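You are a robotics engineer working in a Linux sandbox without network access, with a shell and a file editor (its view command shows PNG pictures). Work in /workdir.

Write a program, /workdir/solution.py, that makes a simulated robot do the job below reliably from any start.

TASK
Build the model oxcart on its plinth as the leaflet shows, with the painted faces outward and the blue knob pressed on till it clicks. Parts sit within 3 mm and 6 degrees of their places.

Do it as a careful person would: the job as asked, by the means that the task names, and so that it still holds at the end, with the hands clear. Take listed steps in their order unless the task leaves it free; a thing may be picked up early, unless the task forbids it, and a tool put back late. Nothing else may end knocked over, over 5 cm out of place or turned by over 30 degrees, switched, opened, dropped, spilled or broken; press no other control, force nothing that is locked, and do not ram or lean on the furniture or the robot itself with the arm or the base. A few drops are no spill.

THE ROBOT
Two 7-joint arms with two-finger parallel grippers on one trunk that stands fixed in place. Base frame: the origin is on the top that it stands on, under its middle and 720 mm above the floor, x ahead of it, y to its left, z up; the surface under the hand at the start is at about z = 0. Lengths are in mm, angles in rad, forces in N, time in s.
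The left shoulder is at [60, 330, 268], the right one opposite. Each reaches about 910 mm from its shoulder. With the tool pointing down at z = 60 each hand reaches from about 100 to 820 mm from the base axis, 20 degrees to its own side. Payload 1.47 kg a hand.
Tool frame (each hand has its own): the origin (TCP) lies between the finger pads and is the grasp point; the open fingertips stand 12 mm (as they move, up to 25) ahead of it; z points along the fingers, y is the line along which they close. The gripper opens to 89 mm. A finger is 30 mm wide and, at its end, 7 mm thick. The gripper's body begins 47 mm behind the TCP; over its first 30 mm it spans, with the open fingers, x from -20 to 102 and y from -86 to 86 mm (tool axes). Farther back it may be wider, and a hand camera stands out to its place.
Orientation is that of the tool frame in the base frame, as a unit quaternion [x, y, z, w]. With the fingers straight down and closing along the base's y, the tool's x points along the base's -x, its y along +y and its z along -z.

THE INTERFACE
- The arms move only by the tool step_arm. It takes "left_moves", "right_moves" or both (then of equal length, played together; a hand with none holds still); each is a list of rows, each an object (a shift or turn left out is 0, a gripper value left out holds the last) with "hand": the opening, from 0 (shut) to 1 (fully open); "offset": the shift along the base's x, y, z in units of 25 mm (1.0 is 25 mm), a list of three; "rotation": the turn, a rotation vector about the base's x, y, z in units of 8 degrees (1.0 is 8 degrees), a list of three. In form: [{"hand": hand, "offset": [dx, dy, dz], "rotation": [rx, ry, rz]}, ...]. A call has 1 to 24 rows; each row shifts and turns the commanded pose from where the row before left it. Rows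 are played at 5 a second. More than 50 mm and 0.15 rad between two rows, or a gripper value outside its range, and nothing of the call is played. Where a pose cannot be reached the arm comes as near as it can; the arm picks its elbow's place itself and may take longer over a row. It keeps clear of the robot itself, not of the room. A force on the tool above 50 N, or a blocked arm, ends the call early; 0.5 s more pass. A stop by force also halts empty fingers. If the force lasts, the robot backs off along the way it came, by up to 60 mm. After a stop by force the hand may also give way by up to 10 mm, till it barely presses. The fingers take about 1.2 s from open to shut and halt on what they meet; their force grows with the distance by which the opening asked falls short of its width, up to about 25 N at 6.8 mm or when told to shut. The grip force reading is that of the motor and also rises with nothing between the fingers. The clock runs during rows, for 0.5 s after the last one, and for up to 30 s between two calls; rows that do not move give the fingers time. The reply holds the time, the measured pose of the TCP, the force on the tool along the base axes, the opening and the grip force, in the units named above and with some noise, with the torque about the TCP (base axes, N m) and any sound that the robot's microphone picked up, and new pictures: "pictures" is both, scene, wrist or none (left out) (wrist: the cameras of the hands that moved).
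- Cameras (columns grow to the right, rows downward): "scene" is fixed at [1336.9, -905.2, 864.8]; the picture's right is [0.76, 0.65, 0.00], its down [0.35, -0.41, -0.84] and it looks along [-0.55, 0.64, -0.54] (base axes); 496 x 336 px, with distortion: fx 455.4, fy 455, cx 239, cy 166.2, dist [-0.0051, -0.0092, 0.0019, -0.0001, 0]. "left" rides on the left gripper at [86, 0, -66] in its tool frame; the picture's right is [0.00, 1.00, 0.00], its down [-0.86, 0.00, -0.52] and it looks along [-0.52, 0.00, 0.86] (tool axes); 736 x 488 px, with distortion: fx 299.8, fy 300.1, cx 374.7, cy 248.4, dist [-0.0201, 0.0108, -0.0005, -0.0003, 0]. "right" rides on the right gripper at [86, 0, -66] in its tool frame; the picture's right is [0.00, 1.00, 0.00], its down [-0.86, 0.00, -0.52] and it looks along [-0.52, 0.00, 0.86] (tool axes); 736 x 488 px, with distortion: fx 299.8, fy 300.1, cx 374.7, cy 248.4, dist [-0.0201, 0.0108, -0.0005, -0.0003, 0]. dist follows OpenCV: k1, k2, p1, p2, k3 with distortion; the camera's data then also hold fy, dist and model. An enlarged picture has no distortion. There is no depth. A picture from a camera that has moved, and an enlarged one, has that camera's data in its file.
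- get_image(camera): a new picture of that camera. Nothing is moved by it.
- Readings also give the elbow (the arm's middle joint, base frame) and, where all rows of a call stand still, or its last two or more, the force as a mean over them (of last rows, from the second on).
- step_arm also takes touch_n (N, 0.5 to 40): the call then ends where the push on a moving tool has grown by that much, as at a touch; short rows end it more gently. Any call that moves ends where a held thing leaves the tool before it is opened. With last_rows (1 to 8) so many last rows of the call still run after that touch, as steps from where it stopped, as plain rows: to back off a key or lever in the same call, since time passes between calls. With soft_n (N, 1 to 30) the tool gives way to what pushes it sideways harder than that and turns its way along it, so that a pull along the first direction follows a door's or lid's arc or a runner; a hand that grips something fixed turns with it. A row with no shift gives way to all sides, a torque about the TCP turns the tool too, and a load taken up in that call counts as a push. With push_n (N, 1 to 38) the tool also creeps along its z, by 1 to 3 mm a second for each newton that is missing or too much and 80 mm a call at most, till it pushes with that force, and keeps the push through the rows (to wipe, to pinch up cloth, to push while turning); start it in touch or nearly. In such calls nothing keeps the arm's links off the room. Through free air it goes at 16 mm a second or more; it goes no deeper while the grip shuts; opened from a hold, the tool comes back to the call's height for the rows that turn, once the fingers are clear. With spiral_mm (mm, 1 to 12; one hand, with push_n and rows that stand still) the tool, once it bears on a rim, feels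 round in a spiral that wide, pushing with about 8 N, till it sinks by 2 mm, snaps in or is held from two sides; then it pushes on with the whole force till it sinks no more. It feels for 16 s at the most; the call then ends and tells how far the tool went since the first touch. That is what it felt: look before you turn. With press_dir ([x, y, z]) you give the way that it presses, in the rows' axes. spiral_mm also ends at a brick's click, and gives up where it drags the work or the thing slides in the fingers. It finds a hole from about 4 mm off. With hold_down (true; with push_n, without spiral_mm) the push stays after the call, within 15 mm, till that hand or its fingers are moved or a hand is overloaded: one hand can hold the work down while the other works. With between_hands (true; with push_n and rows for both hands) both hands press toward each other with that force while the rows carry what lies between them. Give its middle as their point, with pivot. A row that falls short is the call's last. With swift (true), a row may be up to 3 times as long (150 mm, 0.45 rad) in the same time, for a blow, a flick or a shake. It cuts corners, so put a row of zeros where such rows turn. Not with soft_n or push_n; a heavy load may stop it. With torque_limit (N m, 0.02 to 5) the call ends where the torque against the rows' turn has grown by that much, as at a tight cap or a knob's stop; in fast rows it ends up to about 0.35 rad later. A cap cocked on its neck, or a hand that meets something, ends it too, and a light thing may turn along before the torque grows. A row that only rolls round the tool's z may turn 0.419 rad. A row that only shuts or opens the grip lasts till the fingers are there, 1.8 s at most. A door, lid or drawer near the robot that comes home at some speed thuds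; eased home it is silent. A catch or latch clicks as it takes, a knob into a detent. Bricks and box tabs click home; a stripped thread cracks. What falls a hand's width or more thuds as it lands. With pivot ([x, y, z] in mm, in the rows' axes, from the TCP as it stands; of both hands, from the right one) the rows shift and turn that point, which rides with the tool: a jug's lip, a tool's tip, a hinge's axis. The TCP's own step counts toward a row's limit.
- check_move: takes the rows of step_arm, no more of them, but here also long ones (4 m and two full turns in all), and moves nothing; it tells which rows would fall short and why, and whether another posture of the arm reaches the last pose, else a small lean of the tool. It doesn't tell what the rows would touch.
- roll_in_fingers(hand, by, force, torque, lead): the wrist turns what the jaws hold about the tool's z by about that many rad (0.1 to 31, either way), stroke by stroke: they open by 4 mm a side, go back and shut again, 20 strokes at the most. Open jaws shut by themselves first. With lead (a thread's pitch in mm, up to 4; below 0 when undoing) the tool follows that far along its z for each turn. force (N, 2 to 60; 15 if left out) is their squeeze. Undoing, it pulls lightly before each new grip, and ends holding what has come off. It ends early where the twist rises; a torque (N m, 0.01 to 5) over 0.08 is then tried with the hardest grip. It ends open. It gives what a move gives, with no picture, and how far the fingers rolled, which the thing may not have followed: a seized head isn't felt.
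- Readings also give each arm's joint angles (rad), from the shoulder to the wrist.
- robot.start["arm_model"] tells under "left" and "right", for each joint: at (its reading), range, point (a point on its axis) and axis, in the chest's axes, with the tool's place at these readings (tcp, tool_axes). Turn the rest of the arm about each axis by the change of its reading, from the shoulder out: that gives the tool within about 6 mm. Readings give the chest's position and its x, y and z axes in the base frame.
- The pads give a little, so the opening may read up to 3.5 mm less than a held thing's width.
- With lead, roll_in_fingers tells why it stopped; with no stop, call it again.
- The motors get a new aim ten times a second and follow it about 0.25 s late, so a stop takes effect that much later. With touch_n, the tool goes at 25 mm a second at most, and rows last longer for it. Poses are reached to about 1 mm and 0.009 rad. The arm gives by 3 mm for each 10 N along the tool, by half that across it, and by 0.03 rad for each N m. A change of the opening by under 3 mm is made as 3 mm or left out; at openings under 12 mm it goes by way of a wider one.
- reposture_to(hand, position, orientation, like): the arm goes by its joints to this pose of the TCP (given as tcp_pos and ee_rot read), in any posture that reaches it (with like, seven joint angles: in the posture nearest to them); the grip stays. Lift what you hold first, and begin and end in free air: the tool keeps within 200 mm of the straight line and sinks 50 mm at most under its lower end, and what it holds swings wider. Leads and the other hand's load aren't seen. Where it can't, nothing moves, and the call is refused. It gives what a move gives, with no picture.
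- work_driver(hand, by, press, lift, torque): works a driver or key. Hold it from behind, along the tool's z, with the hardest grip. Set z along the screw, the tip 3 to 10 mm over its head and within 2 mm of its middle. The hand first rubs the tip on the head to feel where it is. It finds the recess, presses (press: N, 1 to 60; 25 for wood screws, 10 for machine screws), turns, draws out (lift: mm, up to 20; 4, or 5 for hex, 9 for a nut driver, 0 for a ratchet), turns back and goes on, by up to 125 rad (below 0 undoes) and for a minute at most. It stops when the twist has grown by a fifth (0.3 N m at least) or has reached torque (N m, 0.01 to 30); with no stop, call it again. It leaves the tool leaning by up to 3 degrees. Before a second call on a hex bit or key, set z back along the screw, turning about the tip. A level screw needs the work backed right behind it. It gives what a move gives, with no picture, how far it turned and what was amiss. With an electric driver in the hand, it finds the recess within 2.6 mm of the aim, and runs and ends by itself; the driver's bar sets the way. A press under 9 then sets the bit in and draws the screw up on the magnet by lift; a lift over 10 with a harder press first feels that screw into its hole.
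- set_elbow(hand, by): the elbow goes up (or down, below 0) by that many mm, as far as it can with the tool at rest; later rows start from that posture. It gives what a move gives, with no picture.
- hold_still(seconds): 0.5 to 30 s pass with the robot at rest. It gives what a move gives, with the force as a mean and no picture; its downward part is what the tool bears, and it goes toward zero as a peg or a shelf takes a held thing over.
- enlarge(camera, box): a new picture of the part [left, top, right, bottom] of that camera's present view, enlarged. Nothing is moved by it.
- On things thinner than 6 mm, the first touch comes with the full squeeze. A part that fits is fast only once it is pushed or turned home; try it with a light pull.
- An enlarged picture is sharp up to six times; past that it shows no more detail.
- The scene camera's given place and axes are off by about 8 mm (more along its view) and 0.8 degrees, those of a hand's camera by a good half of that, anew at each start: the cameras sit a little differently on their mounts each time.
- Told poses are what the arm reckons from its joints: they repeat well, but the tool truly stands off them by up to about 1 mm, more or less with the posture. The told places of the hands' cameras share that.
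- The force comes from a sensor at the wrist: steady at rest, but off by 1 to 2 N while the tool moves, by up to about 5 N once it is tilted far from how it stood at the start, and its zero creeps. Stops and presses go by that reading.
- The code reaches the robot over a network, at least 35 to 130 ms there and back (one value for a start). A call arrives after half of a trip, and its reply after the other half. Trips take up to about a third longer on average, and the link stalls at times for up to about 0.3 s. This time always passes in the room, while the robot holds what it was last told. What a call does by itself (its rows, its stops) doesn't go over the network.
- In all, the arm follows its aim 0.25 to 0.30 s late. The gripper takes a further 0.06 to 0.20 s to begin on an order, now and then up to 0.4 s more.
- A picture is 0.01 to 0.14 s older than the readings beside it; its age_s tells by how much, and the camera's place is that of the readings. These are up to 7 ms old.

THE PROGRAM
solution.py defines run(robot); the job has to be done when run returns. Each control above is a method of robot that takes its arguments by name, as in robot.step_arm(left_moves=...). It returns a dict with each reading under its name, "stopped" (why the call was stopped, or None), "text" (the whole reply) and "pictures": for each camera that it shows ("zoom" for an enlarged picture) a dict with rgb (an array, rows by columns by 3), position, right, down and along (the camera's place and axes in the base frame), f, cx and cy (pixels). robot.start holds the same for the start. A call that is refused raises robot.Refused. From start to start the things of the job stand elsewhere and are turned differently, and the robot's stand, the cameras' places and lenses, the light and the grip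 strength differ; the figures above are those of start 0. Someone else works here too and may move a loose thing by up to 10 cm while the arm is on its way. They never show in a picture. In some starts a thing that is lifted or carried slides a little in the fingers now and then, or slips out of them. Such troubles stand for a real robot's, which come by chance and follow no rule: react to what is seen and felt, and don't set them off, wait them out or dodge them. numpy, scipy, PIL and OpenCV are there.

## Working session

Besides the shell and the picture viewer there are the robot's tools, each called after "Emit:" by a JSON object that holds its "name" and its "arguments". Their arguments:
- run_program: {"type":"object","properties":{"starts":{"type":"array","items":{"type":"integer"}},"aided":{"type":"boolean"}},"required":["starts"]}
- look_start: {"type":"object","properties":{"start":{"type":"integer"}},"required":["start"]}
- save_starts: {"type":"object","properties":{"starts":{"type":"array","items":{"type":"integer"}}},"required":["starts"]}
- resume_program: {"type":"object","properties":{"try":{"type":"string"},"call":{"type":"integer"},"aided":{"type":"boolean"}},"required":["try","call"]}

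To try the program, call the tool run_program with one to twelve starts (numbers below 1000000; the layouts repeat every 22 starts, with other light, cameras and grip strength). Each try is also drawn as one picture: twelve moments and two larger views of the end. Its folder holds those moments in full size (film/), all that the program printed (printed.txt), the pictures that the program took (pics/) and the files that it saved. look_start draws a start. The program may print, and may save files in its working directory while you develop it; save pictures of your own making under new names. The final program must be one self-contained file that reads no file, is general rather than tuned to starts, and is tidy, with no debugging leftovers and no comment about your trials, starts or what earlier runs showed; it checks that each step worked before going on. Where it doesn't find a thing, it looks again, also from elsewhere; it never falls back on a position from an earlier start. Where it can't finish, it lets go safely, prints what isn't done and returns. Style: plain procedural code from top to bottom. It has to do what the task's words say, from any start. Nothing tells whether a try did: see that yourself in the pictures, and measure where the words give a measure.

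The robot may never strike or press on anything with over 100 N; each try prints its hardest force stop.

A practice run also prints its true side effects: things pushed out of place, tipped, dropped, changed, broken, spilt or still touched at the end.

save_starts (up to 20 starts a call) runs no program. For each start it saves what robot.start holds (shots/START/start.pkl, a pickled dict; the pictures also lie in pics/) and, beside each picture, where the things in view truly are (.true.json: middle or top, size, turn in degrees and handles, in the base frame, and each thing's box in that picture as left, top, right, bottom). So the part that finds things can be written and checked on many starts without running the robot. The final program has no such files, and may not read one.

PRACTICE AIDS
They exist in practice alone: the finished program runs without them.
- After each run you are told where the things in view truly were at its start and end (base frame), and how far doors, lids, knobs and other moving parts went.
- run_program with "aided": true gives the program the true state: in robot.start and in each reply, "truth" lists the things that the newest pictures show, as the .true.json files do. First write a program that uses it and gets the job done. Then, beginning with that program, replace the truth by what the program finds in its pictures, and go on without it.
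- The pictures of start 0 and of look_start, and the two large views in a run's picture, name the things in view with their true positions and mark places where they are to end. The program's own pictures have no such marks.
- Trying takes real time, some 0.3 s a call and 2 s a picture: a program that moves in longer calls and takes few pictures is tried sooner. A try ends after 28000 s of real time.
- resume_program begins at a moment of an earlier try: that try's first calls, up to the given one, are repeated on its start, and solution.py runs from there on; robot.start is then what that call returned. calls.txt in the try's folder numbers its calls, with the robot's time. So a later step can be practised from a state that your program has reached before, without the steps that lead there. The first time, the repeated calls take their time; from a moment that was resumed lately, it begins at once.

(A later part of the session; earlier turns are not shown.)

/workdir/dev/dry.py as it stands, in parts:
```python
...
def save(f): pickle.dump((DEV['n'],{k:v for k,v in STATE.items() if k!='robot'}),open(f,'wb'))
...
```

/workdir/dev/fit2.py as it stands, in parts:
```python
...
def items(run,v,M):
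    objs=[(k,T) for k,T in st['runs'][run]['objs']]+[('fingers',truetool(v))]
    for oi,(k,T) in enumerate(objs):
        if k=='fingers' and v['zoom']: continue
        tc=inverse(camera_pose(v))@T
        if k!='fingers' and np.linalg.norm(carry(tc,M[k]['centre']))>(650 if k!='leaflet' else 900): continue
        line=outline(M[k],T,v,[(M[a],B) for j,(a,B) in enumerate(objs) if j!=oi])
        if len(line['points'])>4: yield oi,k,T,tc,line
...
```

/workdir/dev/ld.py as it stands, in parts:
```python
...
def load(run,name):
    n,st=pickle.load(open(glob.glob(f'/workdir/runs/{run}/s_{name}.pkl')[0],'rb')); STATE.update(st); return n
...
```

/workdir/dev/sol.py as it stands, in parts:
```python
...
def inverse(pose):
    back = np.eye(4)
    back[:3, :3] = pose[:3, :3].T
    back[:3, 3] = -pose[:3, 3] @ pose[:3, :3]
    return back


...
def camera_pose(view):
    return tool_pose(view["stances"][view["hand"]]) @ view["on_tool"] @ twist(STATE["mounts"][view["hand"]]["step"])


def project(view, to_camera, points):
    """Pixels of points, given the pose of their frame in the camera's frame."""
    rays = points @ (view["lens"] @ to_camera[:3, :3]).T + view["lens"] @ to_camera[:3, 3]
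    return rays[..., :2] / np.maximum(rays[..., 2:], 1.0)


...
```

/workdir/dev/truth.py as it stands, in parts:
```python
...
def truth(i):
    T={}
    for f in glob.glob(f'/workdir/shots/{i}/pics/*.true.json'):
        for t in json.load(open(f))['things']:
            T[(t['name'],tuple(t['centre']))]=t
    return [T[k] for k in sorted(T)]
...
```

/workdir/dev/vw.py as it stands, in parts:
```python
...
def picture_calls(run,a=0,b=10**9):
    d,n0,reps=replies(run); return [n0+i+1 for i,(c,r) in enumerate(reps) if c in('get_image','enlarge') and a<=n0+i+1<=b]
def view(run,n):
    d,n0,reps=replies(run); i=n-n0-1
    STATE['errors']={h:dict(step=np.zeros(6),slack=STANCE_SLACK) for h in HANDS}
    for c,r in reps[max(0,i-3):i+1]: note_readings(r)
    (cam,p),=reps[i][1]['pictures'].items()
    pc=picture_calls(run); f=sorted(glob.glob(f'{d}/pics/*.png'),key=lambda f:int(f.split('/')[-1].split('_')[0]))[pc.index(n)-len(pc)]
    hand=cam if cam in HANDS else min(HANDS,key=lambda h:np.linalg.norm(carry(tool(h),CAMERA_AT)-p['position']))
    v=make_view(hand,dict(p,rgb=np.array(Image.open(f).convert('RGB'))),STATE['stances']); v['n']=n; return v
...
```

```bash
cd /workdir; cat src/j_floor.py src/k_knob.py src/z_run.py; cat dev/wrap.py; cat dev/build.py
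```

```text
# ---------------------------------------------------------------- the floor, which is too wide for one hand

FINGERTIP = DOWN @ shift(0, 0, -tip_ahead(0))


def floor_hands(pose, spare):
    """Both hands with shut fingers at the two ends of the floor. The left one takes the far end, and leans where that needs its reach."""
    pose = max(equal_poses("floor", pose), key=lambda equal: equal[0, 0] + equal[1, 0])
    far_end = centre_of(STATE["built"]["plinth"])[:2] + (83 - 50 * pose_of(STATE["built"]["plinth"])[0, 0], 0)
    lean = np.clip((np.linalg.norm(far_end - arm_spine("left", np.zeros(7))[0, :2]) - 665) / 3, 0, 14)
    at_end = shift(83 + spare, 0, 5.3) @ turn(Y, 3)
    return dict(left=pose @ at_end @ turn(X, -lean) @ turn(Z, -90) @ FINGERTIP, right=pose @ HALF_TURN @ at_end @ turn(Z, -90) @ FINGERTIP)


def make_room(pose, margin):
    """Sets aside what would be in the way of the floor at this pose, or of the hands at its ends."""
    hands = [(hand_shape(0), at) for spare in (0, 4) for at in floor_hands(pose, spare).values()]
    clear_away([(shape_of("floor"), pose)] + hands, margin=margin)


def see_floor(floor, views):
    """Fits the loose floor to these views."""
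    seat(floor, None, pose_of(floor), slack((20, 20, 1), (1, 1, 20)))
    refit(views, [floor])
    if not make_sure_of(floor, views, slack((10, 3, 0.5), (0.5, 0.5, 3)), pose_of(floor)):
        lose(floor, "is not where it was")


def drag_floor(floor):
    """Draws the floor away from its tray's rim with a fingertip, to make room for a hand behind it."""
    hand, tray = "left", pose_of(next(thing for thing in STATE["things"] if thing["kind"] == "body_tray"))
    for attempt in range(5):
        in_tray = (inverse(tray) @ pose_of(floor))[:3, 3]
        if in_tray[0] > 21.5 or np.linalg.norm(in_tray - (0, 0, 16)) > 40:
            return
        way = shift(*(25.5 - in_tray[0]) * tray[:3, 0])
        make_room(way @ pose_of(floor), 3)
        press = tray @ shift(31 + max(in_tray[0], 0) * 0.8, in_tray[1], 26) @ turn(Z, -90) @ FINGERTIP
        park(other(hand))
        set_width(hand, 0)
        travel(hand, shift(0, 0, 45) @ press)
        see_floor(floor, [look(hand)])
        go(hand, shift(0, 0, 4) @ press, 12)
        move({hand: shift(0, 0, -4) @ press}, 1, touch_n=3)
        move({hand: shift(0, 0, -3 - attempt) @ aim_of(hand)})
        move({hand: way @ aim_of(hand)}, 3)
        go(hand, shift(0, 0, 48) @ aim_of(hand), 15)
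        set_pose(floor, shift(*-2 * tray[:3, 0]) @ way @ pose_of(floor))
        see_floor(floor, [look(hand)])
    raise Trouble("the floor does not come away from the tray's rim")


def floor_forces(zero):
    """How hard the hands squeeze the floor, and how hard something under it pushes back."""
    call("hold_still", seconds=0.5)
    left, right = (STATE["stances"][hand]["force"] - zero[hand] for hand in HANDS)
    return (left - right) @ unit((tool("left") - tool("right"))[:3, 3]) / 2, (left + right)[2]


def squeeze_floor(floor):
    """Takes the floor between the backs of both hands' fingers. Returns the hands' force readings without it."""
    make_room(pose_of(floor), 1)
    park("left")
    for hand in ("right", "left"):
        set_width(hand, 0)
        travel(hand, shift(0, 0, 40) @ floor_hands(pose_of(floor), 2)[hand])
    see_floor(floor, [look(hand) for hand in HANDS])
    pose, goals = pose_of(floor), floor_hands(pose_of(floor), 2)
    move({hand: shift(0, 0, 16) @ goals[hand] for hand in HANDS}, 10, touch_n=12)
    move(goals, 2, touch_n=5)
    if max((tool(hand) - goals[hand])[2, 3] for hand in HANDS) > 2.5:
        move({hand: shift(0, 0, 40) @ goals[hand] for hand in HANDS}, 10)
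        lose(floor, "leaves the fingers no room")
    call("hold_still", seconds=0.5)
    zero, along = {hand: STATE["stances"][hand]["force"] for hand in HANDS}, unit((goals["left"] - goals["right"])[:3, 3])
    for _ in range(8):
        missing = 13 - floor_forces(zero)[0]
        if missing < 2:
            break
        move({hand: shift(*-side * min(missing / 3.5, 2.5) * along) @ aim_of(hand) for hand, side in zip(HANDS, SIGNS)}, 1)
    pose = shift(*((tool("left") + tool("right"))[:3, 3] / 2 - pose[:3, 3]) @ along * along) @ pose
    seat(floor, "left", inverse(tool("left")) @ pose, slack((2, 1, 2), (1, 2, 1)))
    return zero


def carry_floor(floor, goal, pace, zero):
    """Moves the floor to a pose between both hands. Returns how hard something pushes it up there."""
    start, aims = pose_of(floor), {hand: aim_of(hand) for hand in HANDS}
    pieces = int(apart(start, goal)[1] / 10) + 1
    for piece in range(1, pieces + 1):
        if move({hand: between(start, goal, piece / pieces) @ inverse(start) @ aims[hand] for hand in HANDS}, pace):
            break
    squeeze, support = floor_forces(zero)
    if squeeze < 4:
        raise Trouble("the floor slipped from between the hands")
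    return support


def lower_floor(floor, chassis, place, zero):
    """Lowers the floor onto the chassis' pegs. Returns whether they entered its holes."""
    for attempt in range(6):
        nudge = shift(*STATE["dice"].normal(0, 0.25 * attempt, 2))
        for height in (16, 13, 13):
            views = [look(hand) for hand in HANDS]
            refit(views, list(STATE["built"].values()) + [floor])
            make_sure_of(floor, views, slack((1, 5, 3), (6, 1, 2)), pose_of(floor))
            carry_floor(floor, pose_of(chassis) @ place @ shift(0, 0, height) @ nudge, 8, zero)
        if all(carry_floor(floor, pose_of(chassis) @ place @ shift(0, 0, height) @ nudge, 2, zero) < 6 for height in (7, 4)):
            carry_floor(floor, pose_of(chassis) @ place @ shift(0, 0, 0.5), 2, zero)
            return True
        carry_floor(floor, pose_of(chassis) @ place @ shift(0, 0, 16), 4, zero)
    return False


def lay_floor(name, chassis, place):
    """Sets the floor on the chassis, or back where it lay if it will not go on."""
    floor, laid = loose_parts("floor")[0], False
    drag_floor(floor)
    zero = squeeze_floor(floor)
    start = pose_of(floor)
    place = min(equal_poses("floor", place), key=lambda equal: apart(start, pose_of(chassis) @ equal)[1])
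    way = [start, shift(0, 0, 20) @ start, shift(0, 0, 150 - start[2, 3]) @ start, pose_of(chassis) @ place @ shift(0, 0, 67)]
    try:
        for pose, pace in zip(way[1:], (5, 15, 15)):
            carry_floor(floor, pose, pace, zero)
        laid = lower_floor(floor, chassis, place, zero)
        for pose in [] if laid else way[::-1]:
            carry_floor(floor, pose, 8, zero)
    finally:
        pose, along = pose_of(floor), unit((tool("left") - tool("right"))[:3, 3])
        seat(floor, None, pose, FREE)["lost"] = not laid
        move({hand: shift(*side * 6 * along) @ tool(hand) for hand, side in zip(HANDS, SIGNS)}, 2)
        move({hand: shift(0, 0, 70) @ aim_of(hand) for hand in HANDS}, 15)
    if not laid:
        raise Trouble("the floor does not go onto its pegs")
    set_pose(seat(floor, chassis, place, slack(3, 4)), pose)
    set_width("left", PEEPING)
    confirm(name, floor, watch_cart("left", floor, None))


# ---------------------------------------------------------------- pressing the knob home

def plan_press(knob_top, bar_top):
    """Which hand presses the knob, and the poses of both: the other one leans on the tie bar next to it."""
    shut, options = hand_shape(0), []
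    cloud = surroundings("left", (), False)["cloud"]
    for hand, lean, toward, heading, own in itertools.product(HANDS, (15, 25), range(0, 360, 45), range(0, 360, 90), range(0, 360, 90)):
        holding = bar_top @ turn(Z, toward) @ turn(Y, lean) @ turn(Z, heading) @ FINGERTIP
        options.append((lean + STATE["dice"].normal(0, 3), hand, {hand: knob_top @ turn(Z, own) @ FINGERTIP, other(hand): holding}))
    for _, hand, poses in sorted(options, key=lambda option: option[0]):
        beside = np.concatenate([carry(shift(0, 0, rise) @ poses[hand], shut["cloud"]) for rise in (-60, 0, 60)])
        if (gap_to(beside, shut, poses[other(hand)], 20) == 20 and gap_to(cloud, shut, shift(0, 0, 9) @ poses[other(hand)], 2) == 2
                and all(both_can_stand({each: shift(0, 0, rise) @ poses[each] for each in HANDS}) for rise in (0, 45))):
            return hand, poses
    raise Trouble("the hands cannot both get at the cart")


def clicked():
    return "snap" in STATE["heard"] or "click" in STATE["heard"]


def press_knob():
    """Presses on the knob, harder and harder till it clicks, while the other hand keeps the cart from tipping."""
    chassis, knob = pose_of(STATE["built"]["chassis"]), STATE["built"]["knob"]
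    rise = (inverse(chassis) @ pose_of(knob))[2, 3]
    hand, poses = plan_press(chassis @ shift(176.1, 0, rise + 20.6), chassis @ shift(62, 0, 89.8))
    order = sorted(HANDS, key=lambda each: poses[each][0, 3])
    for each in HANDS:
        park(each)
    for each in order:
        set_width(each, 0)
        travel(each, shift(0, 0, 45) @ poses[each])
    for each, press in ((other(hand), 4), (hand, 0)):
        go(each, shift(0, 0, 12) @ poses[each], 12)
        move({each: shift(0, 0, -10) @ poses[each]}, 1.5, touch_n=3)
        move({each: shift(0, 0, -press) @ aim_of(each)}, 1)
    for _ in range(22):
        move({hand: shift(0, 0, -1.8) @ aim_of(hand)})
        call("hold_still", seconds=0.5)
        if clicked() or STATE["stances"][hand]["force"][2] > 38 or tool(hand)[2, 3] < poses[hand][2, 3] - 14:
            break
    for each in (hand, other(hand)):
        move({each: shift(0, 0, 45) @ poses[each]}, 8)
    for each in order[::-1]:
        park(each)
    if not clicked():
        raise Trouble("the knob does not click")


# ---------------------------------------------------------------- the job

def begin(robot):
    chest = shift(*robot.start["chest position"])
    chest[:3, :3] = np.transpose(robot.start["chest axes"])
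    STATE.update(robot=robot, arms=robot.start["arm_model"], chest=chest, things=[], built={}, tried=[], heard="", stances={}, gains={},
                 dice=np.random.default_rng(0), mounts={hand: dict(step=np.zeros(6), slack=MOUNT_SLACK) for hand in HANDS},
                 errors={hand: dict(step=np.zeros(6), slack=STANCE_SLACK) for hand in HANDS})
    note_readings(robot.start)
    STATE["tables"] = seat(dict(kind="tables"), None, shift(705, -35, 0), slack((20, 40, 0.01), (0.01, 0.01, 1)))
    STATE["things"].append(STATE["tables"])
    STATE.update(lenses={}, aims={hand: STATE["stances"][hand]["told"] for hand in HANDS})


def recover():
    """Sets things right after a trouble, so that the work can go on."""
    call("hold_still", seconds=1.5)
    for hand in HANDS:
        check_hold(hand)
    for hand in HANDS:
        withdraw(hand)
    for hand in HANDS:
        if held_by(hand) and not any(name.endswith(held_by(hand)[0]["kind"]) for name, _, _ in steps_left()[:1]):
            put_down(hand)
    for thing in STATE["things"]:
        if thing.get("lost"):
            find_again(thing)
            STATE["shaken"] = np.linalg.norm(centre_of(thing) - centre_of(STATE["built"]["plinth"])) < 200


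def steps_left():
    return [step for step in STEPS if step[0] not in STATE["built"]]


def build(name, parent, place):
    (lay_floor if name == "floor" else fit_part)(name, STATE["built"][parent], place)


def build_cart():
    """Works through the leaflet. After a trouble it sets things right and goes on, as long as it makes headway."""
    troubles, fewest = [], len(STEPS)
    while len(troubles) < 12:
        try:
            if troubles:
                recover()
            if STATE.pop("shaken", False):
                inspect()
            while steps_left():
                build(*steps_left()[0])
                if len(steps_left()) < fewest:
                    troubles, fewest = [], len(steps_left())
            if not clicked():
                press_knob()
            return inspect()
        except Trouble as trouble:
            troubles.append(trouble)
    raise troubles[-1]


def stand_clear():
    """Sets down what the hands still hold and takes them away from the work."""
    for action, hand in itertools.product((check_hold, withdraw, put_down, park, park), HANDS):
        try:
            if action is not put_down or held_by(hand):
                action(hand)
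        except Trouble:
            continue


def run(robot):
    begin(robot)
    try:
        survey()
        build_cart()
        print("The oxcart is built and the knob has clicked.")
    except Trouble as trouble:
        print(f"Stopped: {trouble}. Not done:", ", ".join([name for name, _, _ in steps_left()] + ["the knob's click"] * (not clicked())) or "the last check")
    stand_clear()


# ================================================================ dev wrapper
import pickle, time, zlib, base64, traceback, os
np.set_printoptions(precision=2, suppress=True, linewidth=200)
DEV = dict(n=0, replies=[], t0=time.process_time(), draw=True, out='.', truth={})
def log(*a):
    DEV.setdefault('f', None)
    if DEV['f'] is None: DEV['f'] = open(DEV['out'] + '/log.txt', 'w')
    print(*a, file=DEV['f'], flush=True)
def deg(s): return np.array(s) * [1, 1, 1, 57.3, 57.3, 57.3]
def brief(P): return np.r_[P[:3, 3], np.degrees(np.arctan2(P[1, 0], P[0, 0])), np.degrees(np.arccos(np.clip(abs(P[2, 2]), 0, 1)))].round(1)
def short(s): return 'TOUCH' if 'changed by as much' in s else s[:150]
_call = call
def call(control, **kw):
    r = _call(control, **kw); DEV['n'] += 1
    DEV['replies'].append((control, {k: ({c: {a: b for a, b in p.items() if a != 'rgb'} for c, p in v.items()} if k == 'pictures' and v else v) for k, v in r.items()}))
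    for t in r.get('truth') or []: DEV['truth'][t['name'], DEV['n']] = t
    if control in ('step_arm', 'reposture_to', 'hold_still'):
        hs = [h for h in HANDS if h + '_moves' in kw or kw.get('hand') == h] or DEV.get('last', HANDS); DEV['last'] = hs
        s = ' '.join(f"{h[0]}{brief(tool(h))} w{STATE['stances'][h]['width']:.1f} F{STATE['stances'][h]['force'].round(1)}" for h in hs)
        rows = kw.get(hs[0] + '_moves', [])
        log(f"   {DEV['n']} {control[:4]}{len(rows) or ''}", *[f'{k}={v}' for k, v in kw.items() if k.endswith(('_n', '_mm'))], s, short(r['stopped'] or ''), *[l for l in r['text'].split('\n') if any(w in l.lower() for w in ('sound', 'heard', 'click', 'thud', 'microph'))])
    return r
_make_view = make_view
def make_view(*a):
    v = _make_view(*a); v['n'] = DEV['n']; return v
def overlay(v, things, tag=''):
    if not DEV['draw']: return
    im = np.clip(v['rgb'] * 1.15, 0, 255).astype(np.uint8)
    for t in things:
        line = seen_outline(t, v)
        if line is None: continue
        for p in project(v, inverse(camera_pose(v)) @ pose_of(t, v['stances']), line['points']):
            cv2.circle(im, tuple((p * 16).round().astype(int)), 10, (0, 255, 0) if isinstance(t['parent'], str) else (0, 255, 255), -1, cv2.LINE_AA, 4)
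    cv2.putText(im, f"{v['n']} {tag}", (3, 15), 0, 0.55, (255, 255, 0)); cv2.imwrite(f"{DEV['out']}/o{v['n']:04d}.jpg", im[..., ::-1], [1, 88])
_refit = refit
def refit(views, things, *a):
    before = [pose_of(t) for t in things]
    _refit(views, things, *a)
    for v in views: overlay(v, things, DEV.get('step', ''))
    log('  fit', [v['n'] for v in views], *[f"{t['kind']}{deg(untwist(inverse(b) @ pose_of(t))).round(1)}{np.array(agreement(t, views))}" for t, b in zip(things, before) if t is things[-1] or t is things[0] or t is DEV.get('target')])
_search = search
def search(kind, views, *a):
    f = _search(kind, views, *a); log(' search', kind, len(views), *[f'{s:.2f}{brief(pose_of(t)).round()}' for s, t in f[:3]], 'cpu %.0f' % (time.process_time() - DEV['t0']))
    return f
_take = take
def take(plan):
    DEV['target'] = plan['thing']
    log(' take', plan['thing']['kind'], 'HANDOVER' * ('meeting' in plan), plan['hand'], brief(pose_of(plan['thing'])), 'tool', brief(pose_of(plan['thing']) @ plan['tool']), 'cost %.2f' % plan['cost'], 'open', plan['opening'], 'cpu %.0f' % (time.process_time() - DEV['t0']))
    return _take(plan)
_confirm = confirm
def confirm(name, thing, views):
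    before = deg(thing['step'])
    try: return _confirm(name, thing, views)
    finally: log(' confirm', name, before, deg(thing['step']), np.array(agreement(thing, views)))
_inspect = inspect
def inspect():
    snapshot('inspect%d' % DEV['n']); n = DEV['n']; global refit
    def spy(views, things, *a):
        keep(views, things, *a)
        for k, t in STATE['built'].items(): log(' inspect', k, deg(t['step']).round(1), np.array(agreement(t, views)))
    keep, refit = refit, spy
    try: return _inspect()
    finally: refit = keep
_pk = press_knob
def press_knob():
    log('== press', DEV['n']); snapshot('press'); return _pk()
_put_down = put_down
def put_down(hand):
    log(' put_down', held_by(hand)[0]['kind']); DEV.setdefault('troubles', []).append(f"{DEV['n']}:put {held_by(hand)[0]['kind']}"); return _put_down(hand)
_push_home = push_home
def push_home(hand, kind, aim, way):
    log('  before', deg(untwist(inverse(aim(0)) @ tool(hand))).round(1))
    left = _push_home(hand, kind, aim, way)
    log('  after', deg(untwist(inverse(aim(0)) @ tool(hand))).round(1), 'left %.1f' % left); return left
def _init(self, *a):
    Exception.__init__(self, *a); log(' TROUBLE', DEV['n'], str(a[0])[:150])
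    if 'no clear way' in a[0] and 'go_and_see' in ''.join(traceback.format_stack()): return
    if 'nowhere' in a[0]: DEV['nowhere'] = DEV.get('nowhere', 0) + 1
    if DEV.get('nowhere', 0) > 1: raise SystemExit
    len(DEV.get('troubles', [])) < 12 and snapshot('t%d' % DEV['n']); DEV.setdefault('troubles', []).append(f"{DEV['n']}:{str(a[0])[4:40]}")
Trouble.__init__ = _init
def snapshot(name):
    pickle.dump((DEV['n'], {k: v for k, v in STATE.items() if k != 'robot'}), open(f"{DEV['out']}/s_{name.replace(' ', '_')}.pkl", 'wb'))
_build = build
def build(name, *a):
    if name == DEV.get('until') or len(DEV.get('troubles', [])) > 16: raise SystemExit
    if DEV.get('step') != name: snapshot(name)
    DEV['step'] = name; log('==', name, 'call', DEV['n'], 'cpu %.0f' % (time.process_time() - DEV['t0']))
    return _build(name, *a)
_begin = begin
def begin(robot):
    if 'resume' in DEV: STATE['robot'] = robot
    else: _begin(robot)
_survey = survey
def survey():
    if 'resume' in DEV:
        DEV['n'], state = pickle.loads(zlib.decompress(base64.b64decode(DEV['resume']))); STATE.update(state); return
    _survey()
    log(' table', brief(pose_of(STATE['tables'])), ' mounts', *[deg(STATE['mounts'][h]['step']) for h in HANDS])
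_run = run
def run(robot):
    try: _run(robot)
    except SystemExit: pass
    except Exception: log(traceback.format_exc()); print(traceback.format_exc()[-600:])
    finally:
        snapshot('end')
        pickle.dump((DEV['n'] - len(DEV['replies']), {k: v for k, v in robot.start.items() if k != 'pictures'}, DEV['replies'], DEV.get('resume')), open(DEV['out'] + '/replies.pkl', 'wb'))
        print('built', len(STATE['built']) - 1, 'calls', DEV['n'], 'cpu %.0f' % (time.process_time() - DEV['t0']), *DEV.get('troubles', [])[:5], sep=' ')
"""build.py [dev [until=NAME] [resume=RUN:step] [extra=FILE]] | final"""
import glob,sys,zlib,base64,pickle
src=''.join(open(f).read() for f in sorted(glob.glob('/workdir/src/[a-z]_*.py')))
open('/workdir/dev/sol.py','w').write(src)
dev=src+open('/workdir/dev/wrap.py').read()
open('/workdir/dev/soldev.py','w').write(dev)
if len(sys.argv)>1:
    o=dict(a.split('=') for a in sys.argv[2:])
    if 'until' in o: dev+=f"DEV['until']={o['until'].replace('_',' ')!r}\n"
    if 'resume' in o:
        r,s=o['resume'].split(':'); b=open(glob.glob(f'/workdir/runs/{r}/s_{s}.pkl')[0],'rb').read()
        dev+=f"DEV['resume']={base64.b64encode(zlib.compress(b))!r}\n"; print('resume at call',pickle.loads(b)[0])
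    if 'extra' in o: dev+=open(o['extra']).read()
    open('/workdir/solution.py','w').write(dev if sys.argv[1]=='dev' else src)
```

```bash
cd /workdir/dev; ls; cat py ld.py vw.py ed.py ev; ls ../runs | tail -14; ls ../runs/022_start7 | grep -v jpg | head -40
```

```text
ba.py
build.py
cal4.py
drop.py
dry.py
dv.py
e1.py
e2.py
e3.py
e4.py
e5.py
e6.py
ed.py
ev
fake.py
fit2.py
fitdim.py
geo.py
ld.py
ld2.py
lg
lm.py
mont.py
om.py
ortho.py
parts0.py
parts1.py
py
sol.py
soldev.py
st004.pkl
st005.pkl
st2.pkl
t1.py
t10.py
t11.py
t12.py
t13.py
t14.py
t2.py
t3.py
t4.py
t5.py
t6.py
t7.py
t8.py
t9.py
truth.py
vw.py
why.py
wrap.py
x1.py
xlib.py
#!/bin/bash
PYTHONPATH=/workdir/dev:$PYTHONPATH OMP_NUM_THREADS=1 exec python "$@"
import pickle,glob,numpy as np,sol
from sol import *
np.set_printoptions(precision=2,suppress=True,linewidth=200)
def load(run,name):
    n,st=pickle.load(open(glob.glob(f'/workdir/runs/{run}/s_{name}.pkl')[0],'rb')); STATE.update(st); return n
def brief(P): return np.r_[P[:3, 3], np.degrees(np.arctan2(P[1, 0], P[0, 0])), np.degrees(np.arccos(np.clip(abs(P[2, 2]), 0, 1)))].round(1)
def put(hand,pose,width=None):
    s=STATE['stances'][hand]; STATE['stances'][hand]=dict(s,told=pose,angles=angles_for(hand,pose),width=s['width'] if width is None else width); STATE['aims'][hand]=pose
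"""views of an earlier run, offline"""
from ld import *
import json
from PIL import Image
_R={}
def replies(run):
    if run not in _R:
        d=glob.glob(f'/workdir/runs/{run}')[0]; n0,st,reps,_=pickle.load(open(d+'/replies.pkl','rb')); _R[run]=d,n0,reps
    return _R[run]
def picture_calls(run,a=0,b=10**9):
    d,n0,reps=replies(run); return [n0+i+1 for i,(c,r) in enumerate(reps) if c in('get_image','enlarge') and a<=n0+i+1<=b]
def view(run,n):
    d,n0,reps=replies(run); i=n-n0-1
    STATE['errors']={h:dict(step=np.zeros(6),slack=STANCE_SLACK) for h in HANDS}
    for c,r in reps[max(0,i-3):i+1]: note_readings(r)
    (cam,p),=reps[i][1]['pictures'].items()
    pc=picture_calls(run); f=sorted(glob.glob(f'{d}/pics/*.png'),key=lambda f:int(f.split('/')[-1].split('_')[0]))[pc.index(n)-len(pc)]
    hand=cam if cam in HANDS else min(HANDS,key=lambda h:np.linalg.norm(carry(tool(h),CAMERA_AT)-p['position']))
    v=make_view(hand,dict(p,rgb=np.array(Image.open(f).convert('RGB'))),STATE['stances']); v['n']=n; return v
def draw(v,things,gain=1.2):
    im=np.clip(v['rgb']*gain,0,255).astype(np.uint8)
    for t in things:
        line=seen_outline(t,v)
        if line is None: continue
        for p in project(v,inverse(camera_pose(v))@pose_of(t,v['stances']),line['points']): cv2.circle(im,tuple((p*16).round().astype(int)),10,(0,255,255),-1,cv2.LINE_AA,4)
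    cv2.putText(im,str(v['n']),(3,15),0,0.55,(255,255,0)); return Image.fromarray(im)
def upgrade(y=-35):
    if 'tables' not in STATE:
        STATE['tables']=seat(dict(kind='tables'),None,shift(705,y,0),slack((20,40,0.01),(0.01,0.01,1))); STATE['things'].insert(0,STATE['tables'])
    STATE.setdefault('tried',[]); STATE.setdefault('heard','')
def sub(p,*pairs):
    p='/workdir/'+p; s=open(p).read()
    for a,b in zip(pairs[::2],pairs[1::2]):
        assert s.count(a)==1,(p,a,s.count(a)); s=s.replace(a,b)
    open(p,'w').write(s)
def redo(p,name,text):
    """replace the top-level function name by text"""
    import re
    p='/workdir/'+p; s=open(p).read()
    m=re.search(r'^def '+name+r'\(.*?(?=^\S|\Z)',s[:],re.S|re.M) if False else None
    a=s.index('\ndef '+name+'(')+1; m=re.search(r'\n\n\n(?=\S)',s[a:]); b=a+m.start()+1 if m else len(s)
    open(p,'w').write(s[:a]+text.strip('\n')+'\n'+s[b:] if text else s[:a]+s[b+2:])
#!/bin/bash
# ev RUN [maxlines]: events
grep -E '^==|TROUBLE|confirm|put_down| take ' /workdir/runs/$1/log.txt | sed -E 's/([0-9])\.([] ])/\1\2/g; s/ +/ /g; s/\[ /[/g; s/ \]/]/g' | cut -c1-150 | head -${2:-40}
020_start1
020_start3
020_start4
021_start1
022_start10
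022_start13
022_start14
022_start19
022_start2
022_start3
022_start5
022_start6
022_start7
022_start9
calls.txt
film
film.png
log.txt
pics
printed.txt
replies.pkl
s_chassis.pkl
s_end.pkl
s_inspect237.pkl
s_inspect271.pkl
s_inspect306.pkl
s_inspect341.pkl
s_left_pin.pkl
s_left_wheel.pkl
s_right_pin.pkl
s_right_wheel.pkl
s_t216.pkl
s_t249.pkl
s_t284.pkl
s_t319.pkl
s_t374.pkl
s_t375.pkl
s_t396.pkl
s_t415.pkl
s_t434.pkl
s_t453.pkl
s_t472.pkl
solution.py
```

```bash
cd /workdir/dev; cat dry.py drop.py; grep -E "search|TROUBLE" ../runs/022_start7/log.txt | head -30;  grep -E "search|TROUBLE" ../runs/022_start19/log.txt | head -30
```

```text
"""dry run of the planning with a kinematic robot and perfect sight.  dry.py RUN [from_step] [drop=kind,n]"""
import sys,os,pickle,glob,time,copy,numpy as np
import soldev as S
from soldev import *
from scipy.spatial.transform import Rotation as R
S.DEV['draw']=False
NOTES=[]
def note(s):
    if s[:28] not in [n[:28] for n in NOTES[-6:]]: NOTES.append(s)
    log('  NOTE',s)
class Fake:
    class Refused(Exception): pass
    def __init__(s):
        s.r=dict(text='',stopped=None)
        for h in HANDS:
            st=STATE['stances'][h]; s.r.update({h+'_width':st['width'],h+'_ft_force':[0,0,0]}); s.put(h,st['told'],st['angles'])
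    def pose(s,h):
        T=shift(*s.r[h+'_tcp_pos']); T[:3,:3]=R.from_quat(s.r[h+'_ee_rot']).as_matrix(); return T
    def put(s,h,T,q):
        s.r[h+'_tcp_pos']=list(T[:3,3]); s.r[h+'_ee_rot']=list(R.from_matrix(T[:3,:3]).as_quat()); s.r[h+'_joint angles']=list(q)
    def check(s,h,T,around,part):
        loads=loads_of(h)[:None if part else 1]
        g=min(gap_to(around['cloud'],sh,T@pl,1) for sh,pl in loads)
        if g<-1.5 and not DEV.get('loose'): note(f"HIT {DEV.get('step')} {h} call {DEV['n']} gap {g:.1f} at {brief(T)}")
    def step_arm(s,**k):
        r=dict(s.r)
        for h in HANDS:
            rows=k.get(h+'_moves',[]); around=rows and surroundings(h)
            for i,row in enumerate(rows):
                T=s.pose(h); T[:3,3]+=25*np.array(row.get('offset',[0,0,0])); T[:3,:3]=R.from_rotvec(np.radians(8)*np.array(row.get('rotation',[0,0,0]))).as_matrix()@T[:3,:3]
                q=np.array(s.r[h+'_joint angles']); a=angles_for(h,T,q)
                if a is None: note(f"NOIK {DEV.get('step')} {h} call {DEV['n']} {brief(T)}"); a=q
                s.put(h,T,a)
                if 'hand' in row: s.r[h+'_width']=row['hand']*88.8 or DEV.get('w',0)
                elif i%3==0 or i==len(rows)-1: s.check(h,T,around,np.linalg.norm(row['offset'])*25>8.5)
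                if k.get('touch_n')==3 and held_by(h) and DEV.get('putting'):
                    t=held_by(h)[0]; c=carry(T@inverse(STATE['stances'][h]['told'])@pose_of(t),shape_of(t['kind'])['corners'])
                    if c[:,2].min()<ground_level(c.mean(0))+0.8: return dict(s.r,stopped="row's line")
        return dict(s.r)
    def reposture_to(s,hand,position,orientation,like):
        T=shift(*position); T[:3,:3]=R.from_quat(orientation).as_matrix(); s.put(hand,T,like); return dict(s.r)
    def hold_still(s,seconds): return dict(s.r,heard='snap' if len(steps_left())==0 else None)
def s_look(hand,spot=None):
    return dict(hand=hand,stances=dict(STATE['stances']),on_tool=shift(*CAMERA_AT),n=DEV['n'])
S.look=s_look; S.refit=lambda *a:None; S.make_sure_of=lambda *a:True; S.agreement=lambda *a:(1.,1.,100); S.floor_forces=lambda z:(13,0)
S.find_again=lambda t:t.update(lost=False); S.snapshot=lambda n:None
def wrap(name,before=None,after=None):
    f=getattr(S,name)
    def g(*a,**k):
        before and before(*a,**k)
        try: return f(*a,**k)
        finally: after and after(*a,**k)
    setattr(S,name,g)
def counted(plan):
    DEV['w']=plan['width']-0.7; DEV.setdefault('takes',[]).append(f"{plan['thing']['kind'][:4]}{'>' if 'meeting' in plan else ':'}{plan['hand'][0]}{plan['cost']:.0f}")
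wrap('take',counted,lambda p:DEV.update(w=0))
wrap('let_go',lambda h,*a:DEV.update(last_t=held_by(h)[0]),lambda *a:DEV['last_t'].update(step=np.zeros(6)))
wrap('put_down',lambda h:DEV.update(putting=True),lambda h:DEV.update(putting=False))
for n in ('press_knob','lay_floor'): wrap(n,lambda *a:DEV.update(loose=True),lambda *a:DEV.update(loose=False))
def start(run,snap='chassis',out='/tmp/dry'):
    n,st=pickle.load(open(f'/workdir/runs/{run}/s_{snap}.pkl' if '/' not in run else run,'rb')); STATE.clear(); STATE.update(st)
    for h in HANDS: STATE['errors'][h]['step']=np.zeros(6); STATE['aims'][h]=STATE['stances'][h]['told']
    STATE['robot']=Fake(); os.makedirs(out,exist_ok=True); DEV.update(out=out,f=None,n=0,troubles=[],takes=[],t0=time.process_time(),step=None,replies=[]); NOTES.clear()
def save(f): pickle.dump((DEV['n'],{k:v for k,v in STATE.items() if k!='robot'}),open(f,'wb'))
def report(tag,end):
    print(tag,end,'calls',DEV['n'],'cpu %.0f'%(time.process_time()-DEV['t0']),' '.join(DEV['takes']),'|',*DEV['troubles'][:6],'|',*NOTES[:4],flush=True)
if __name__=='__main__':
    for run in sys.argv[1:]:
        out='/tmp/dry/'+run.split('start')[1]; start(run,out=out)
        S.snapshot=lambda n:save(f"{out}/s_{n.replace(' ','_')}.pkl")
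        try: S.build_cart(); S.stand_clear(); end='OK'
        except (Trouble,SystemExit) as e: end='FAIL '+DEV['step']
        report(run,end)
"""drop.py seed n [steps...]: planning after a part has come to lie anywhere"""
from dry import *
import signal
seed,n=int(sys.argv[1]),int(sys.argv[2]); names=[a.replace('_',' ') for a in sys.argv[3:]] or ['chassis','left wheel','right wheel','left pin','right pin','left side','right side','front gate','rear gate','front sack','rear sack','front bar','rear bar','yoke','knob']
for i in range(seed,seed+n):
    rng=np.random.default_rng(i); name=names[i%len(names)]; k=name.split()[-1]; lay=rng.choice([2,3,5,6,9,10,14,19])
    start(f"/tmp/dry/{lay}/s_{name.replace(' ','_')}.pkl",out=f'/tmp/drop/{i}')
    t=loose_parts(k)[0]; step=steps_left()[0]; a,b=centre_of(t),(pose_of(STATE['built'][step[1]])@step[2])[:3,3]
    if name.split()[0] in('left','front'): STATE['things']=[o for o in STATE['things'] if o is t or not among(o,loose_parts(k))]
    while True:
        spot=(a+(b-a)*rng.uniform(0,1))[:2]+rng.normal(0,35,2); r=rng.integers(len(rests_of(k)))
        P=shift(*spot,ground_level(spot))@turn(Z,rng.uniform(0,360))@rests_of(k)[r]
        c=carry(P,shape_of(k)['cloud'])+0.7*Z
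        if spot[0]<695 and all(depth_inside(shape_of(o['kind']),carry(inverse(pose_of(o)),c)).min()>0 and depth_inside(shape_of(k),carry(inverse(shift(0,0,.7)@P)@pose_of(o),shape_of(o['kind'])['cloud'])).min()>0 for o in STATE['things'] if o is not t): break
    seat(t,None,P,FREE); save(f'/tmp/drop/{i}/s.pkl'); end='FAIL'
    for attempt in range(3):
        try:
            if attempt: S.recover()
            S.build(*step); end='OK'; break
        except Trouble as e:
            if 'cannot be gripped' in str(e): break
    rel=(inverse(pose_of(STATE['built']['plinth']))@P)[:3,3].round()
    DEV['troubles']=[x.split(':')[1][:22] for x in DEV['troubles']]
    report(f'{i} L{lay} {name} rest{r} {rel}',end)
 search full_wheel_tray 16 0.44[ 401. -295.    0.   -5.    0.] 0.44[ 401. -295.    0.   -5.    0.] cpu 18
 search full_body_tray 16 0.48[436. 180.   0.  -0.   0.] 0.48[436. 180.   0.  -0.   0.] cpu 32
 search plinth 16 0.48[474. -11.   0.  -6.   0.] 0.34[474. -12.   0. 174.   1.] cpu 43
 search leaflet 16 0.35[283. -44.  -0.  -1.   0.] 0.23[247. -51.   0. -11.   0.] cpu 55
 search yoke 16 0.85[640. 244.   8. -82.   1.] 0.85[640. 244.   8.  98.   1.] 0.44[642. 244.  33.  98.   1.] cpu 62
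 search bar 16 0.60[ 536.  451.    0. -108.    4.] 0.60[536. 451.   0.  72.   4.] 0.60[ 536.  451.    0. -108.    4.] cpu 67
 search bar 16 0.69[375. 462.   1. 104.   0.] 0.69[375. 463.   1. 104.   3.] 0.68[375. 462.   1. -76.   2.] cpu 72
 search sack 16 0.66[684. 345.  -0. -81.   0.] 0.66[684. 345.  -0.  21.   0.] 0.65[684. 345.  -0. 174.   0.] cpu 77
 search sack 16 0.61[319. 390.   0.  61.   0.] 0.61[319. 390.   0. -94.   0.] 0.61[319. 390.   0. 108.   1.] cpu 81
 search knob 16 0.68[ 645.  -24.   -0. -168.    1.] 0.68[646. -25.  -0. 179.   2.] 0.67[645. -24.  -0. 157.   2.] cpu 85
 search pin 16 0.59[694. -24.   0. 161.   1.] 0.59[694. -25.   0. 163.   1.] 0.57[ 694.  -25.    0. -147.    1.] cpu 89
 search pin 16 0.22[ 491. -169.    7.  173.   89.] 0.22[ 490. -169.    7.  172.   89.] 0.15[ 499. -111.    6.   -8.   89.] cpu 93
 search pin 3 0.26[ 490. -169.   11.   47.   83.] 0.26[ 491. -169.    7.  173.   90.] 0.26[ 491. -169.    7.  173.   90.] cpu 95
 TROUBLE 216 the pin cannot be gripped as it seems to lie
 search pin 3 0.22[ 489. -168.    6.  170.   89.] 0.22[ 489. -168.    6.  171.   89.] 0.22[ 489. -168.    6.  171.   89.] cpu 173
 search pin 3 0.31[ 487. -168.    1.  151.   82.] 0.28[ 488. -166.   -5.  174.   69.] 0.27[ 489. -168.    6.  170.   89.] cpu 175
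 TROUBLE 249 the pin cannot be gripped as it seems to lie
 search pin 3 0.21[ 491. -169.    6.  174.   89.] 0.21[ 491. -169.    6.  174.   89.] 0.20[ 491. -169.    6.  174.   89.] cpu 230
 search pin 3 0.23[ 490. -169.    7.  172.   88.] 0.22[ 490. -169.    6.  173.   88.] 0.21[ 490. -169.    7.  173.   88.] cpu 233
 TROUBLE 284 the pin cannot be gripped as it seems to lie
 search pin 3 0.24[ 489. -169.    6.  171.   90.] 0.24[ 489. -169.    6.  171.   90.] 0.22[ 490. -169.    7.  172.   90.] cpu 280
 search pin 3 0.34[ 490. -169.    8.  172.   88.] 0.33[ 490. -169.    7.  172.   88.] 0.32[ 490. -169.    8.  172.   88.] cpu 283
 TROUBLE 319 the pin cannot be gripped as it seems to lie
 search pin 3 0.24[ 489. -169.    6.  171.   89.] 0.23[ 489. -169.    6.  171.   89.] 0.23[ 489. -169.    6.  171.   89.] cpu 326
 search pin 3 0.30[ 490. -170.    7.  172.   89.] 0.30[ 490. -169.    7.  172.   89.] 0.29[ 490. -169.    7.  172.   88.] cpu 328
 TROUBLE 374 no grip was found in which the pin can be set in
 TROUBLE 375 the pin cannot be gripped as it seems to lie
 search pin 3 0.17[ 422. -272.   14.   46.   90.] 0.17[ 422. -272.   14.   46.   89.] 0.17[ 422. -272.   14.   46.   90.] cpu 386
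 search pin 3 0.25[ 422. -272.   14.   45.   89.] 0.22[ 448. -302.  -23. -136.   22.] 0.14[ 433. -283.   17.   29.   50.] cpu 389
 TROUBLE 396 the pin cannot be gripped as it seems to lie
 search full_wheel_tray 16 0.69[ 391. -310.   -0.    2.    0.] 0.69[ 391. -310.   -0.    2.    0.] cpu 16
 search full_body_tray 16 0.62[436. 179.  -0.  -0.   0.] 0.62[436. 179.  -0.  -0.   0.] cpu 31
 search plinth 16 0.65[475. -12.  -0.   4.   0.] 0.45[ 475.  -12.   -0. -176.    0.] cpu 41
 search leaflet 16 0.65[299.  23.   0.  -4.   1.] 0.65[299.  23.   0.  -4.   1.] cpu 53
 search yoke 16 0.87[698. 180.  -1.   3.   1.] 0.87[ 698.  180.   -1. -177.    1.] 0.87[ 698.  180.   -1. -177.    1.] cpu 60
 search bar 16 0.78[552. 166.   8.  -9.   1.] 0.78[552. 166.   8.  -9.   0.] 0.78[552. 166.   8.  -9.   0.] cpu 67
 search bar 16 0.81[644. 222.   8. -13.   4.] 0.80[644. 222.   8. -13.   4.] 0.80[644. 222.   8. 167.   4.] cpu 73
 search sack 16 0.69[587. 488.  -1.  28.   0.] 0.68[587. 488.  -1. 121.   0.] 0.67[587. 488.  -1. 124.   0.] cpu 77
 search sack 16 0.68[492. 473.  -1. 167.   1.] 0.68[492. 473.  -1. -78.   1.] 0.66[492. 473.  -1.  72.   1.] cpu 81
 search knob 16 0.78[661. -70.  -0. 173.   2.] 0.78[661. -70.  -0. 172.   2.] 0.77[ 661.  -70.   -0. -177.    2.] cpu 85
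 search pin 16 0.65[675.  32.   0. 172.   0.] 0.64[675.  32.   0. 113.   0.] 0.64[675.  32.   0.  38.   0.] cpu 89
 search pin 16 0.21[ 593. -128.    7.    8.   88.] 0.21[ 593. -127.    7.    8.   88.] 0.19[ 594. -128.    6.    7.   88.] cpu 92
 search pin 3 0.23[ 618. -117.  137.  120.   10.] 0.22[ 618. -118.  138.  -92.   12.] 0.18[ 621. -118.  135. -175.   16.] cpu 94
 TROUBLE 221 the pin is not where it was
 search pin 3 0.24[ 594. -127.    7.    8.   84.] 0.24[ 594. -127.    7.    7.   85.] 0.22[ 594. -127.    7.    6.   84.] cpu 154
 search pin 3 0.45[ 596. -129.    1.   39.   68.] 0.45[ 596. -129.    1. -175.   67.] 0.45[ 596. -129.    1.  148.   68.] cpu 156
 TROUBLE 254 the pin cannot be gripped as it seems to lie
 search pin 3 0.24[ 596. -127.    7.    2.   86.] 0.23[ 596. -127.    7.    2.   87.] 0.23[ 596. -127.    7.    2.   86.] cpu 200
 search pin 3 0.44[ 596. -129.    1.   30.   68.] 0.42[ 596. -129.    1.   -5.   68.] 0.23[ 596. -128.    4.    2.   76.] cpu 202
 TROUBLE 285 the pin cannot be gripped as it seems to lie
 search pin 3 0.23[ 594. -128.    7.    7.   87.] 0.21[ 593. -128.    7.    7.   87.] 0.21[ 594. -128.    7.    6.   86.] cpu 246
 search pin 3 0.48[ 596. -129.    1.   38.   68.] 0.47[ 596. -129.    1.   44.   68.] 0.27[ 596. -128.    4.    2.   76.] cpu 248
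 TROUBLE 316 the pin cannot be gripped as it seems to lie
 search pin 3 0.27[ 594. -128.    7.    6.   85.] 0.25[ 594. -128.    7.    6.   85.] 0.25[ 595. -128.    7.    4.   85.] cpu 291
 search pin 3 0.48[ 596. -129.    2.   -9.   67.] 0.46[ 596. -129.    2.   38.   68.] 0.44[ 596. -129.    2.  157.   68.] cpu 293
 TROUBLE 366 no grip was found in which the pin can be set in
 TROUBLE 385 no grip was found in which the pin can be set in
 TROUBLE 398 there is no free spot for the pin
 TROUBLE 399 there is no free spot for the pin
 TROUBLE 400 there is no free spot for the pin
```

```bash
cd /workdir/dev; cat truth.py | head -30; python - <<'E'
import json,glob
for s in range(22):
    t={}
    for f in glob.glob(f'/workdir/shots/{s}/pics/*.true.json'):
        d=json.load(open(f)); d=d if isinstance(d,list) else d.get('things',d)
        for x in d: t[x['name']]=x
    out=[]
    for n,x in t.items():
        if any(k in n for k in('pin','knob','sack','bale','yoke')): out.append(f"{n[:9]}{[round(v) for v in x.get('middle',x.get('top'))]}")
    print(s,*sorted(out))
print(x)
E
```

```text
import json,glob,pickle,numpy as np
def truth(i):
    T={}
    for f in glob.glob(f'/workdir/shots/{i}/pics/*.true.json'):
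        for t in json.load(open(f))['things']:
            T[(t['name'],tuple(t['centre']))]=t
    return [T[k] for k in sorted(T)]
if __name__=='__main__':
  for i in range(20):
    s=pickle.load(open(f'/workdir/shots/{i}/start.pkl','rb'))
    print('==',i,s['left_tcp_pos'],s['right_tcp_pos'],s['chest position'],[round(s['pictures'][c]['f']) for c in ('scene','left','right')], s['pictures']['scene']['position'])
    line=''
    for t in truth(i):
        c=t['centre']
        line+=f"{t['name'].split()[-1]}({c[0]:.0f},{c[1]:.0f},{c[2]:.0f},y{t['yaw']:.0f}"+(f",T{t['tilt']}" if t['tilt'] not in (0,) and 'wheel' not in t['name'] else '')+") "
    print(line)Traceback (most recent call last):
  File "<stdin>", line 9, in <module>
TypeError: 'NoneType' object is not iterable
```

```bash
cd /workdir/dev; ./py - <<'E'
from truth import *
for s in range(22):
    print(s,*[f"{t['name'].split()[-1]}({t['centre'][0]:.0f},{t['centre'][1]:.0f},{t['centre'][2]:.0f}{',T%d'%t['tilt'] if t['tilt'] else ''})" for t in truth(s) if any(k in t['name'] for k in('pin','knob','sack','yoke'))])
E
./py - <<'E'
from vw import *
ims=[]
for run,spot,a,b in(('022_start7',(493,-160,9),30,75),('022_start19',(597,-140,9),225,254)):
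    load(run,'chassis')
    for n in picture_calls(run,a,b)[-3:]:
        v=view(run,n); p=project(v,inverse(camera_pose(v)),np.array(spot,float)).round().astype(int)
        im=Image.fromarray(np.clip(v['rgb']*1.3,0,255).astype(np.uint8)).crop((p[0]-70,p[1]-60,p[0]+70,p[1]+60)).resize((420,360),Image.BICUBIC); ims.append(im); print(n,p)
W=Image.new('RGB',(1260,720))
for i,im in enumerate(ims): W.paste(im,(i%3*420,i//3*360))
W.save('/tmp/m.png')
E
```

```text
0 linchpin(664,-118,21) linchpin(678,-12,21) yoke(648,186,20) sack(454,473,37) sack(603,411,40,T13)
1 linchpin(652,-228,29) linchpin(654,-14,21) yoke(652,184,20) sack(257,363,37) sack(451,398,37)
2 linchpin(534,-498,21) linchpin(641,-414,29) yoke(323,420,12) sack(599,432,37) sack(625,75,45)
3 linchpin(576,-463,29) linchpin(632,-518,21) yoke(497,432,12) sack(644,234,45) sack(666,382,37)
4 linchpin(620,-469,21) linchpin(702,-374,21) yoke(689,339,12) sack(302,448,37) sack(534,457,37)
5 linchpin(401,-189,21) linchpin(592,-498,21) yoke(659,-44,12) sack(556,430,37) sack(632,350,45)
6 linchpin(687,-317,21) linchpin(691,-122,21) yoke(675,65,12) sack(505,422,37) sack(558,264,45)
7 linchpin(493,-150,9,T98) linchpin(694,-25,21) yoke(640,243,20) sack(319,389,37) sack(685,345,37)
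8 linchpin(498,-493,21) linchpin(621,-240,29) yoke(457,414,12) sack(636,256,45) sack(656,433,37)
9 linchpin(490,-518,21) linchpin(685,-211,21) yoke(685,167,8,T90) sack(356,410,37) sack(626,399,23,T90)
10 linchpin(651,-90,21) linchpin(679,-171,21) yoke(588,437,12) sack(455,433,37) sack(651,155,45)
11 linchpin(470,-503,21) linchpin(661,-500,21) yoke(640,121,20) sack(306,285,37) sack(651,424,37)
12 linchpin(663,-456,21) linchpin(690,-86,21) yoke(652,212,20) sack(560,320,45) sack(636,405,45)
13 linchpin(613,-324,29) linchpin(668,-128,21) yoke(668,13,12) sack(564,481,37) sack(639,234,45)
14 linchpin(456,-509,21) linchpin(509,-211,29) yoke(670,189,19,T9) sack(248,330,37) sack(572,184,45)
15 linchpin(329,-134,21) linchpin(692,-279,21) yoke(611,242,20) sack(290,335,37) sack(646,462,37)
16 linchpin(622,-525,21) linchpin(688,-317,21) yoke(638,155,20) sack(307,411,37) sack(659,407,37)
17 linchpin(351,-142,21) linchpin(640,-426,29) yoke(655,141,20) sack(438,472,37) sack(637,319,45)
18 linchpin(448,-175,29) linchpin(509,-184,29) yoke(489,469,12) sack(632,296,45) sack(636,210,45)
19 linchpin(597,-148,9,T68) linchpin(675,32,21) yoke(697,179,12) sack(493,473,37) sack(587,488,37)
20 linchpin(651,-429,21) linchpin(682,-232,21) yoke(629,193,20) sack(420,423,37) sack(621,343,45)
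21 linchpin(455,-491,21) linchpin(700,-407,21) yoke(411,416,12) sack(558,258,45) sack(668,140,41,T14)
57 [392 184]
60 [372 183]
67 [124 175]
248 [524 177]
251 [ 304 -105]
254 [176  74]
```

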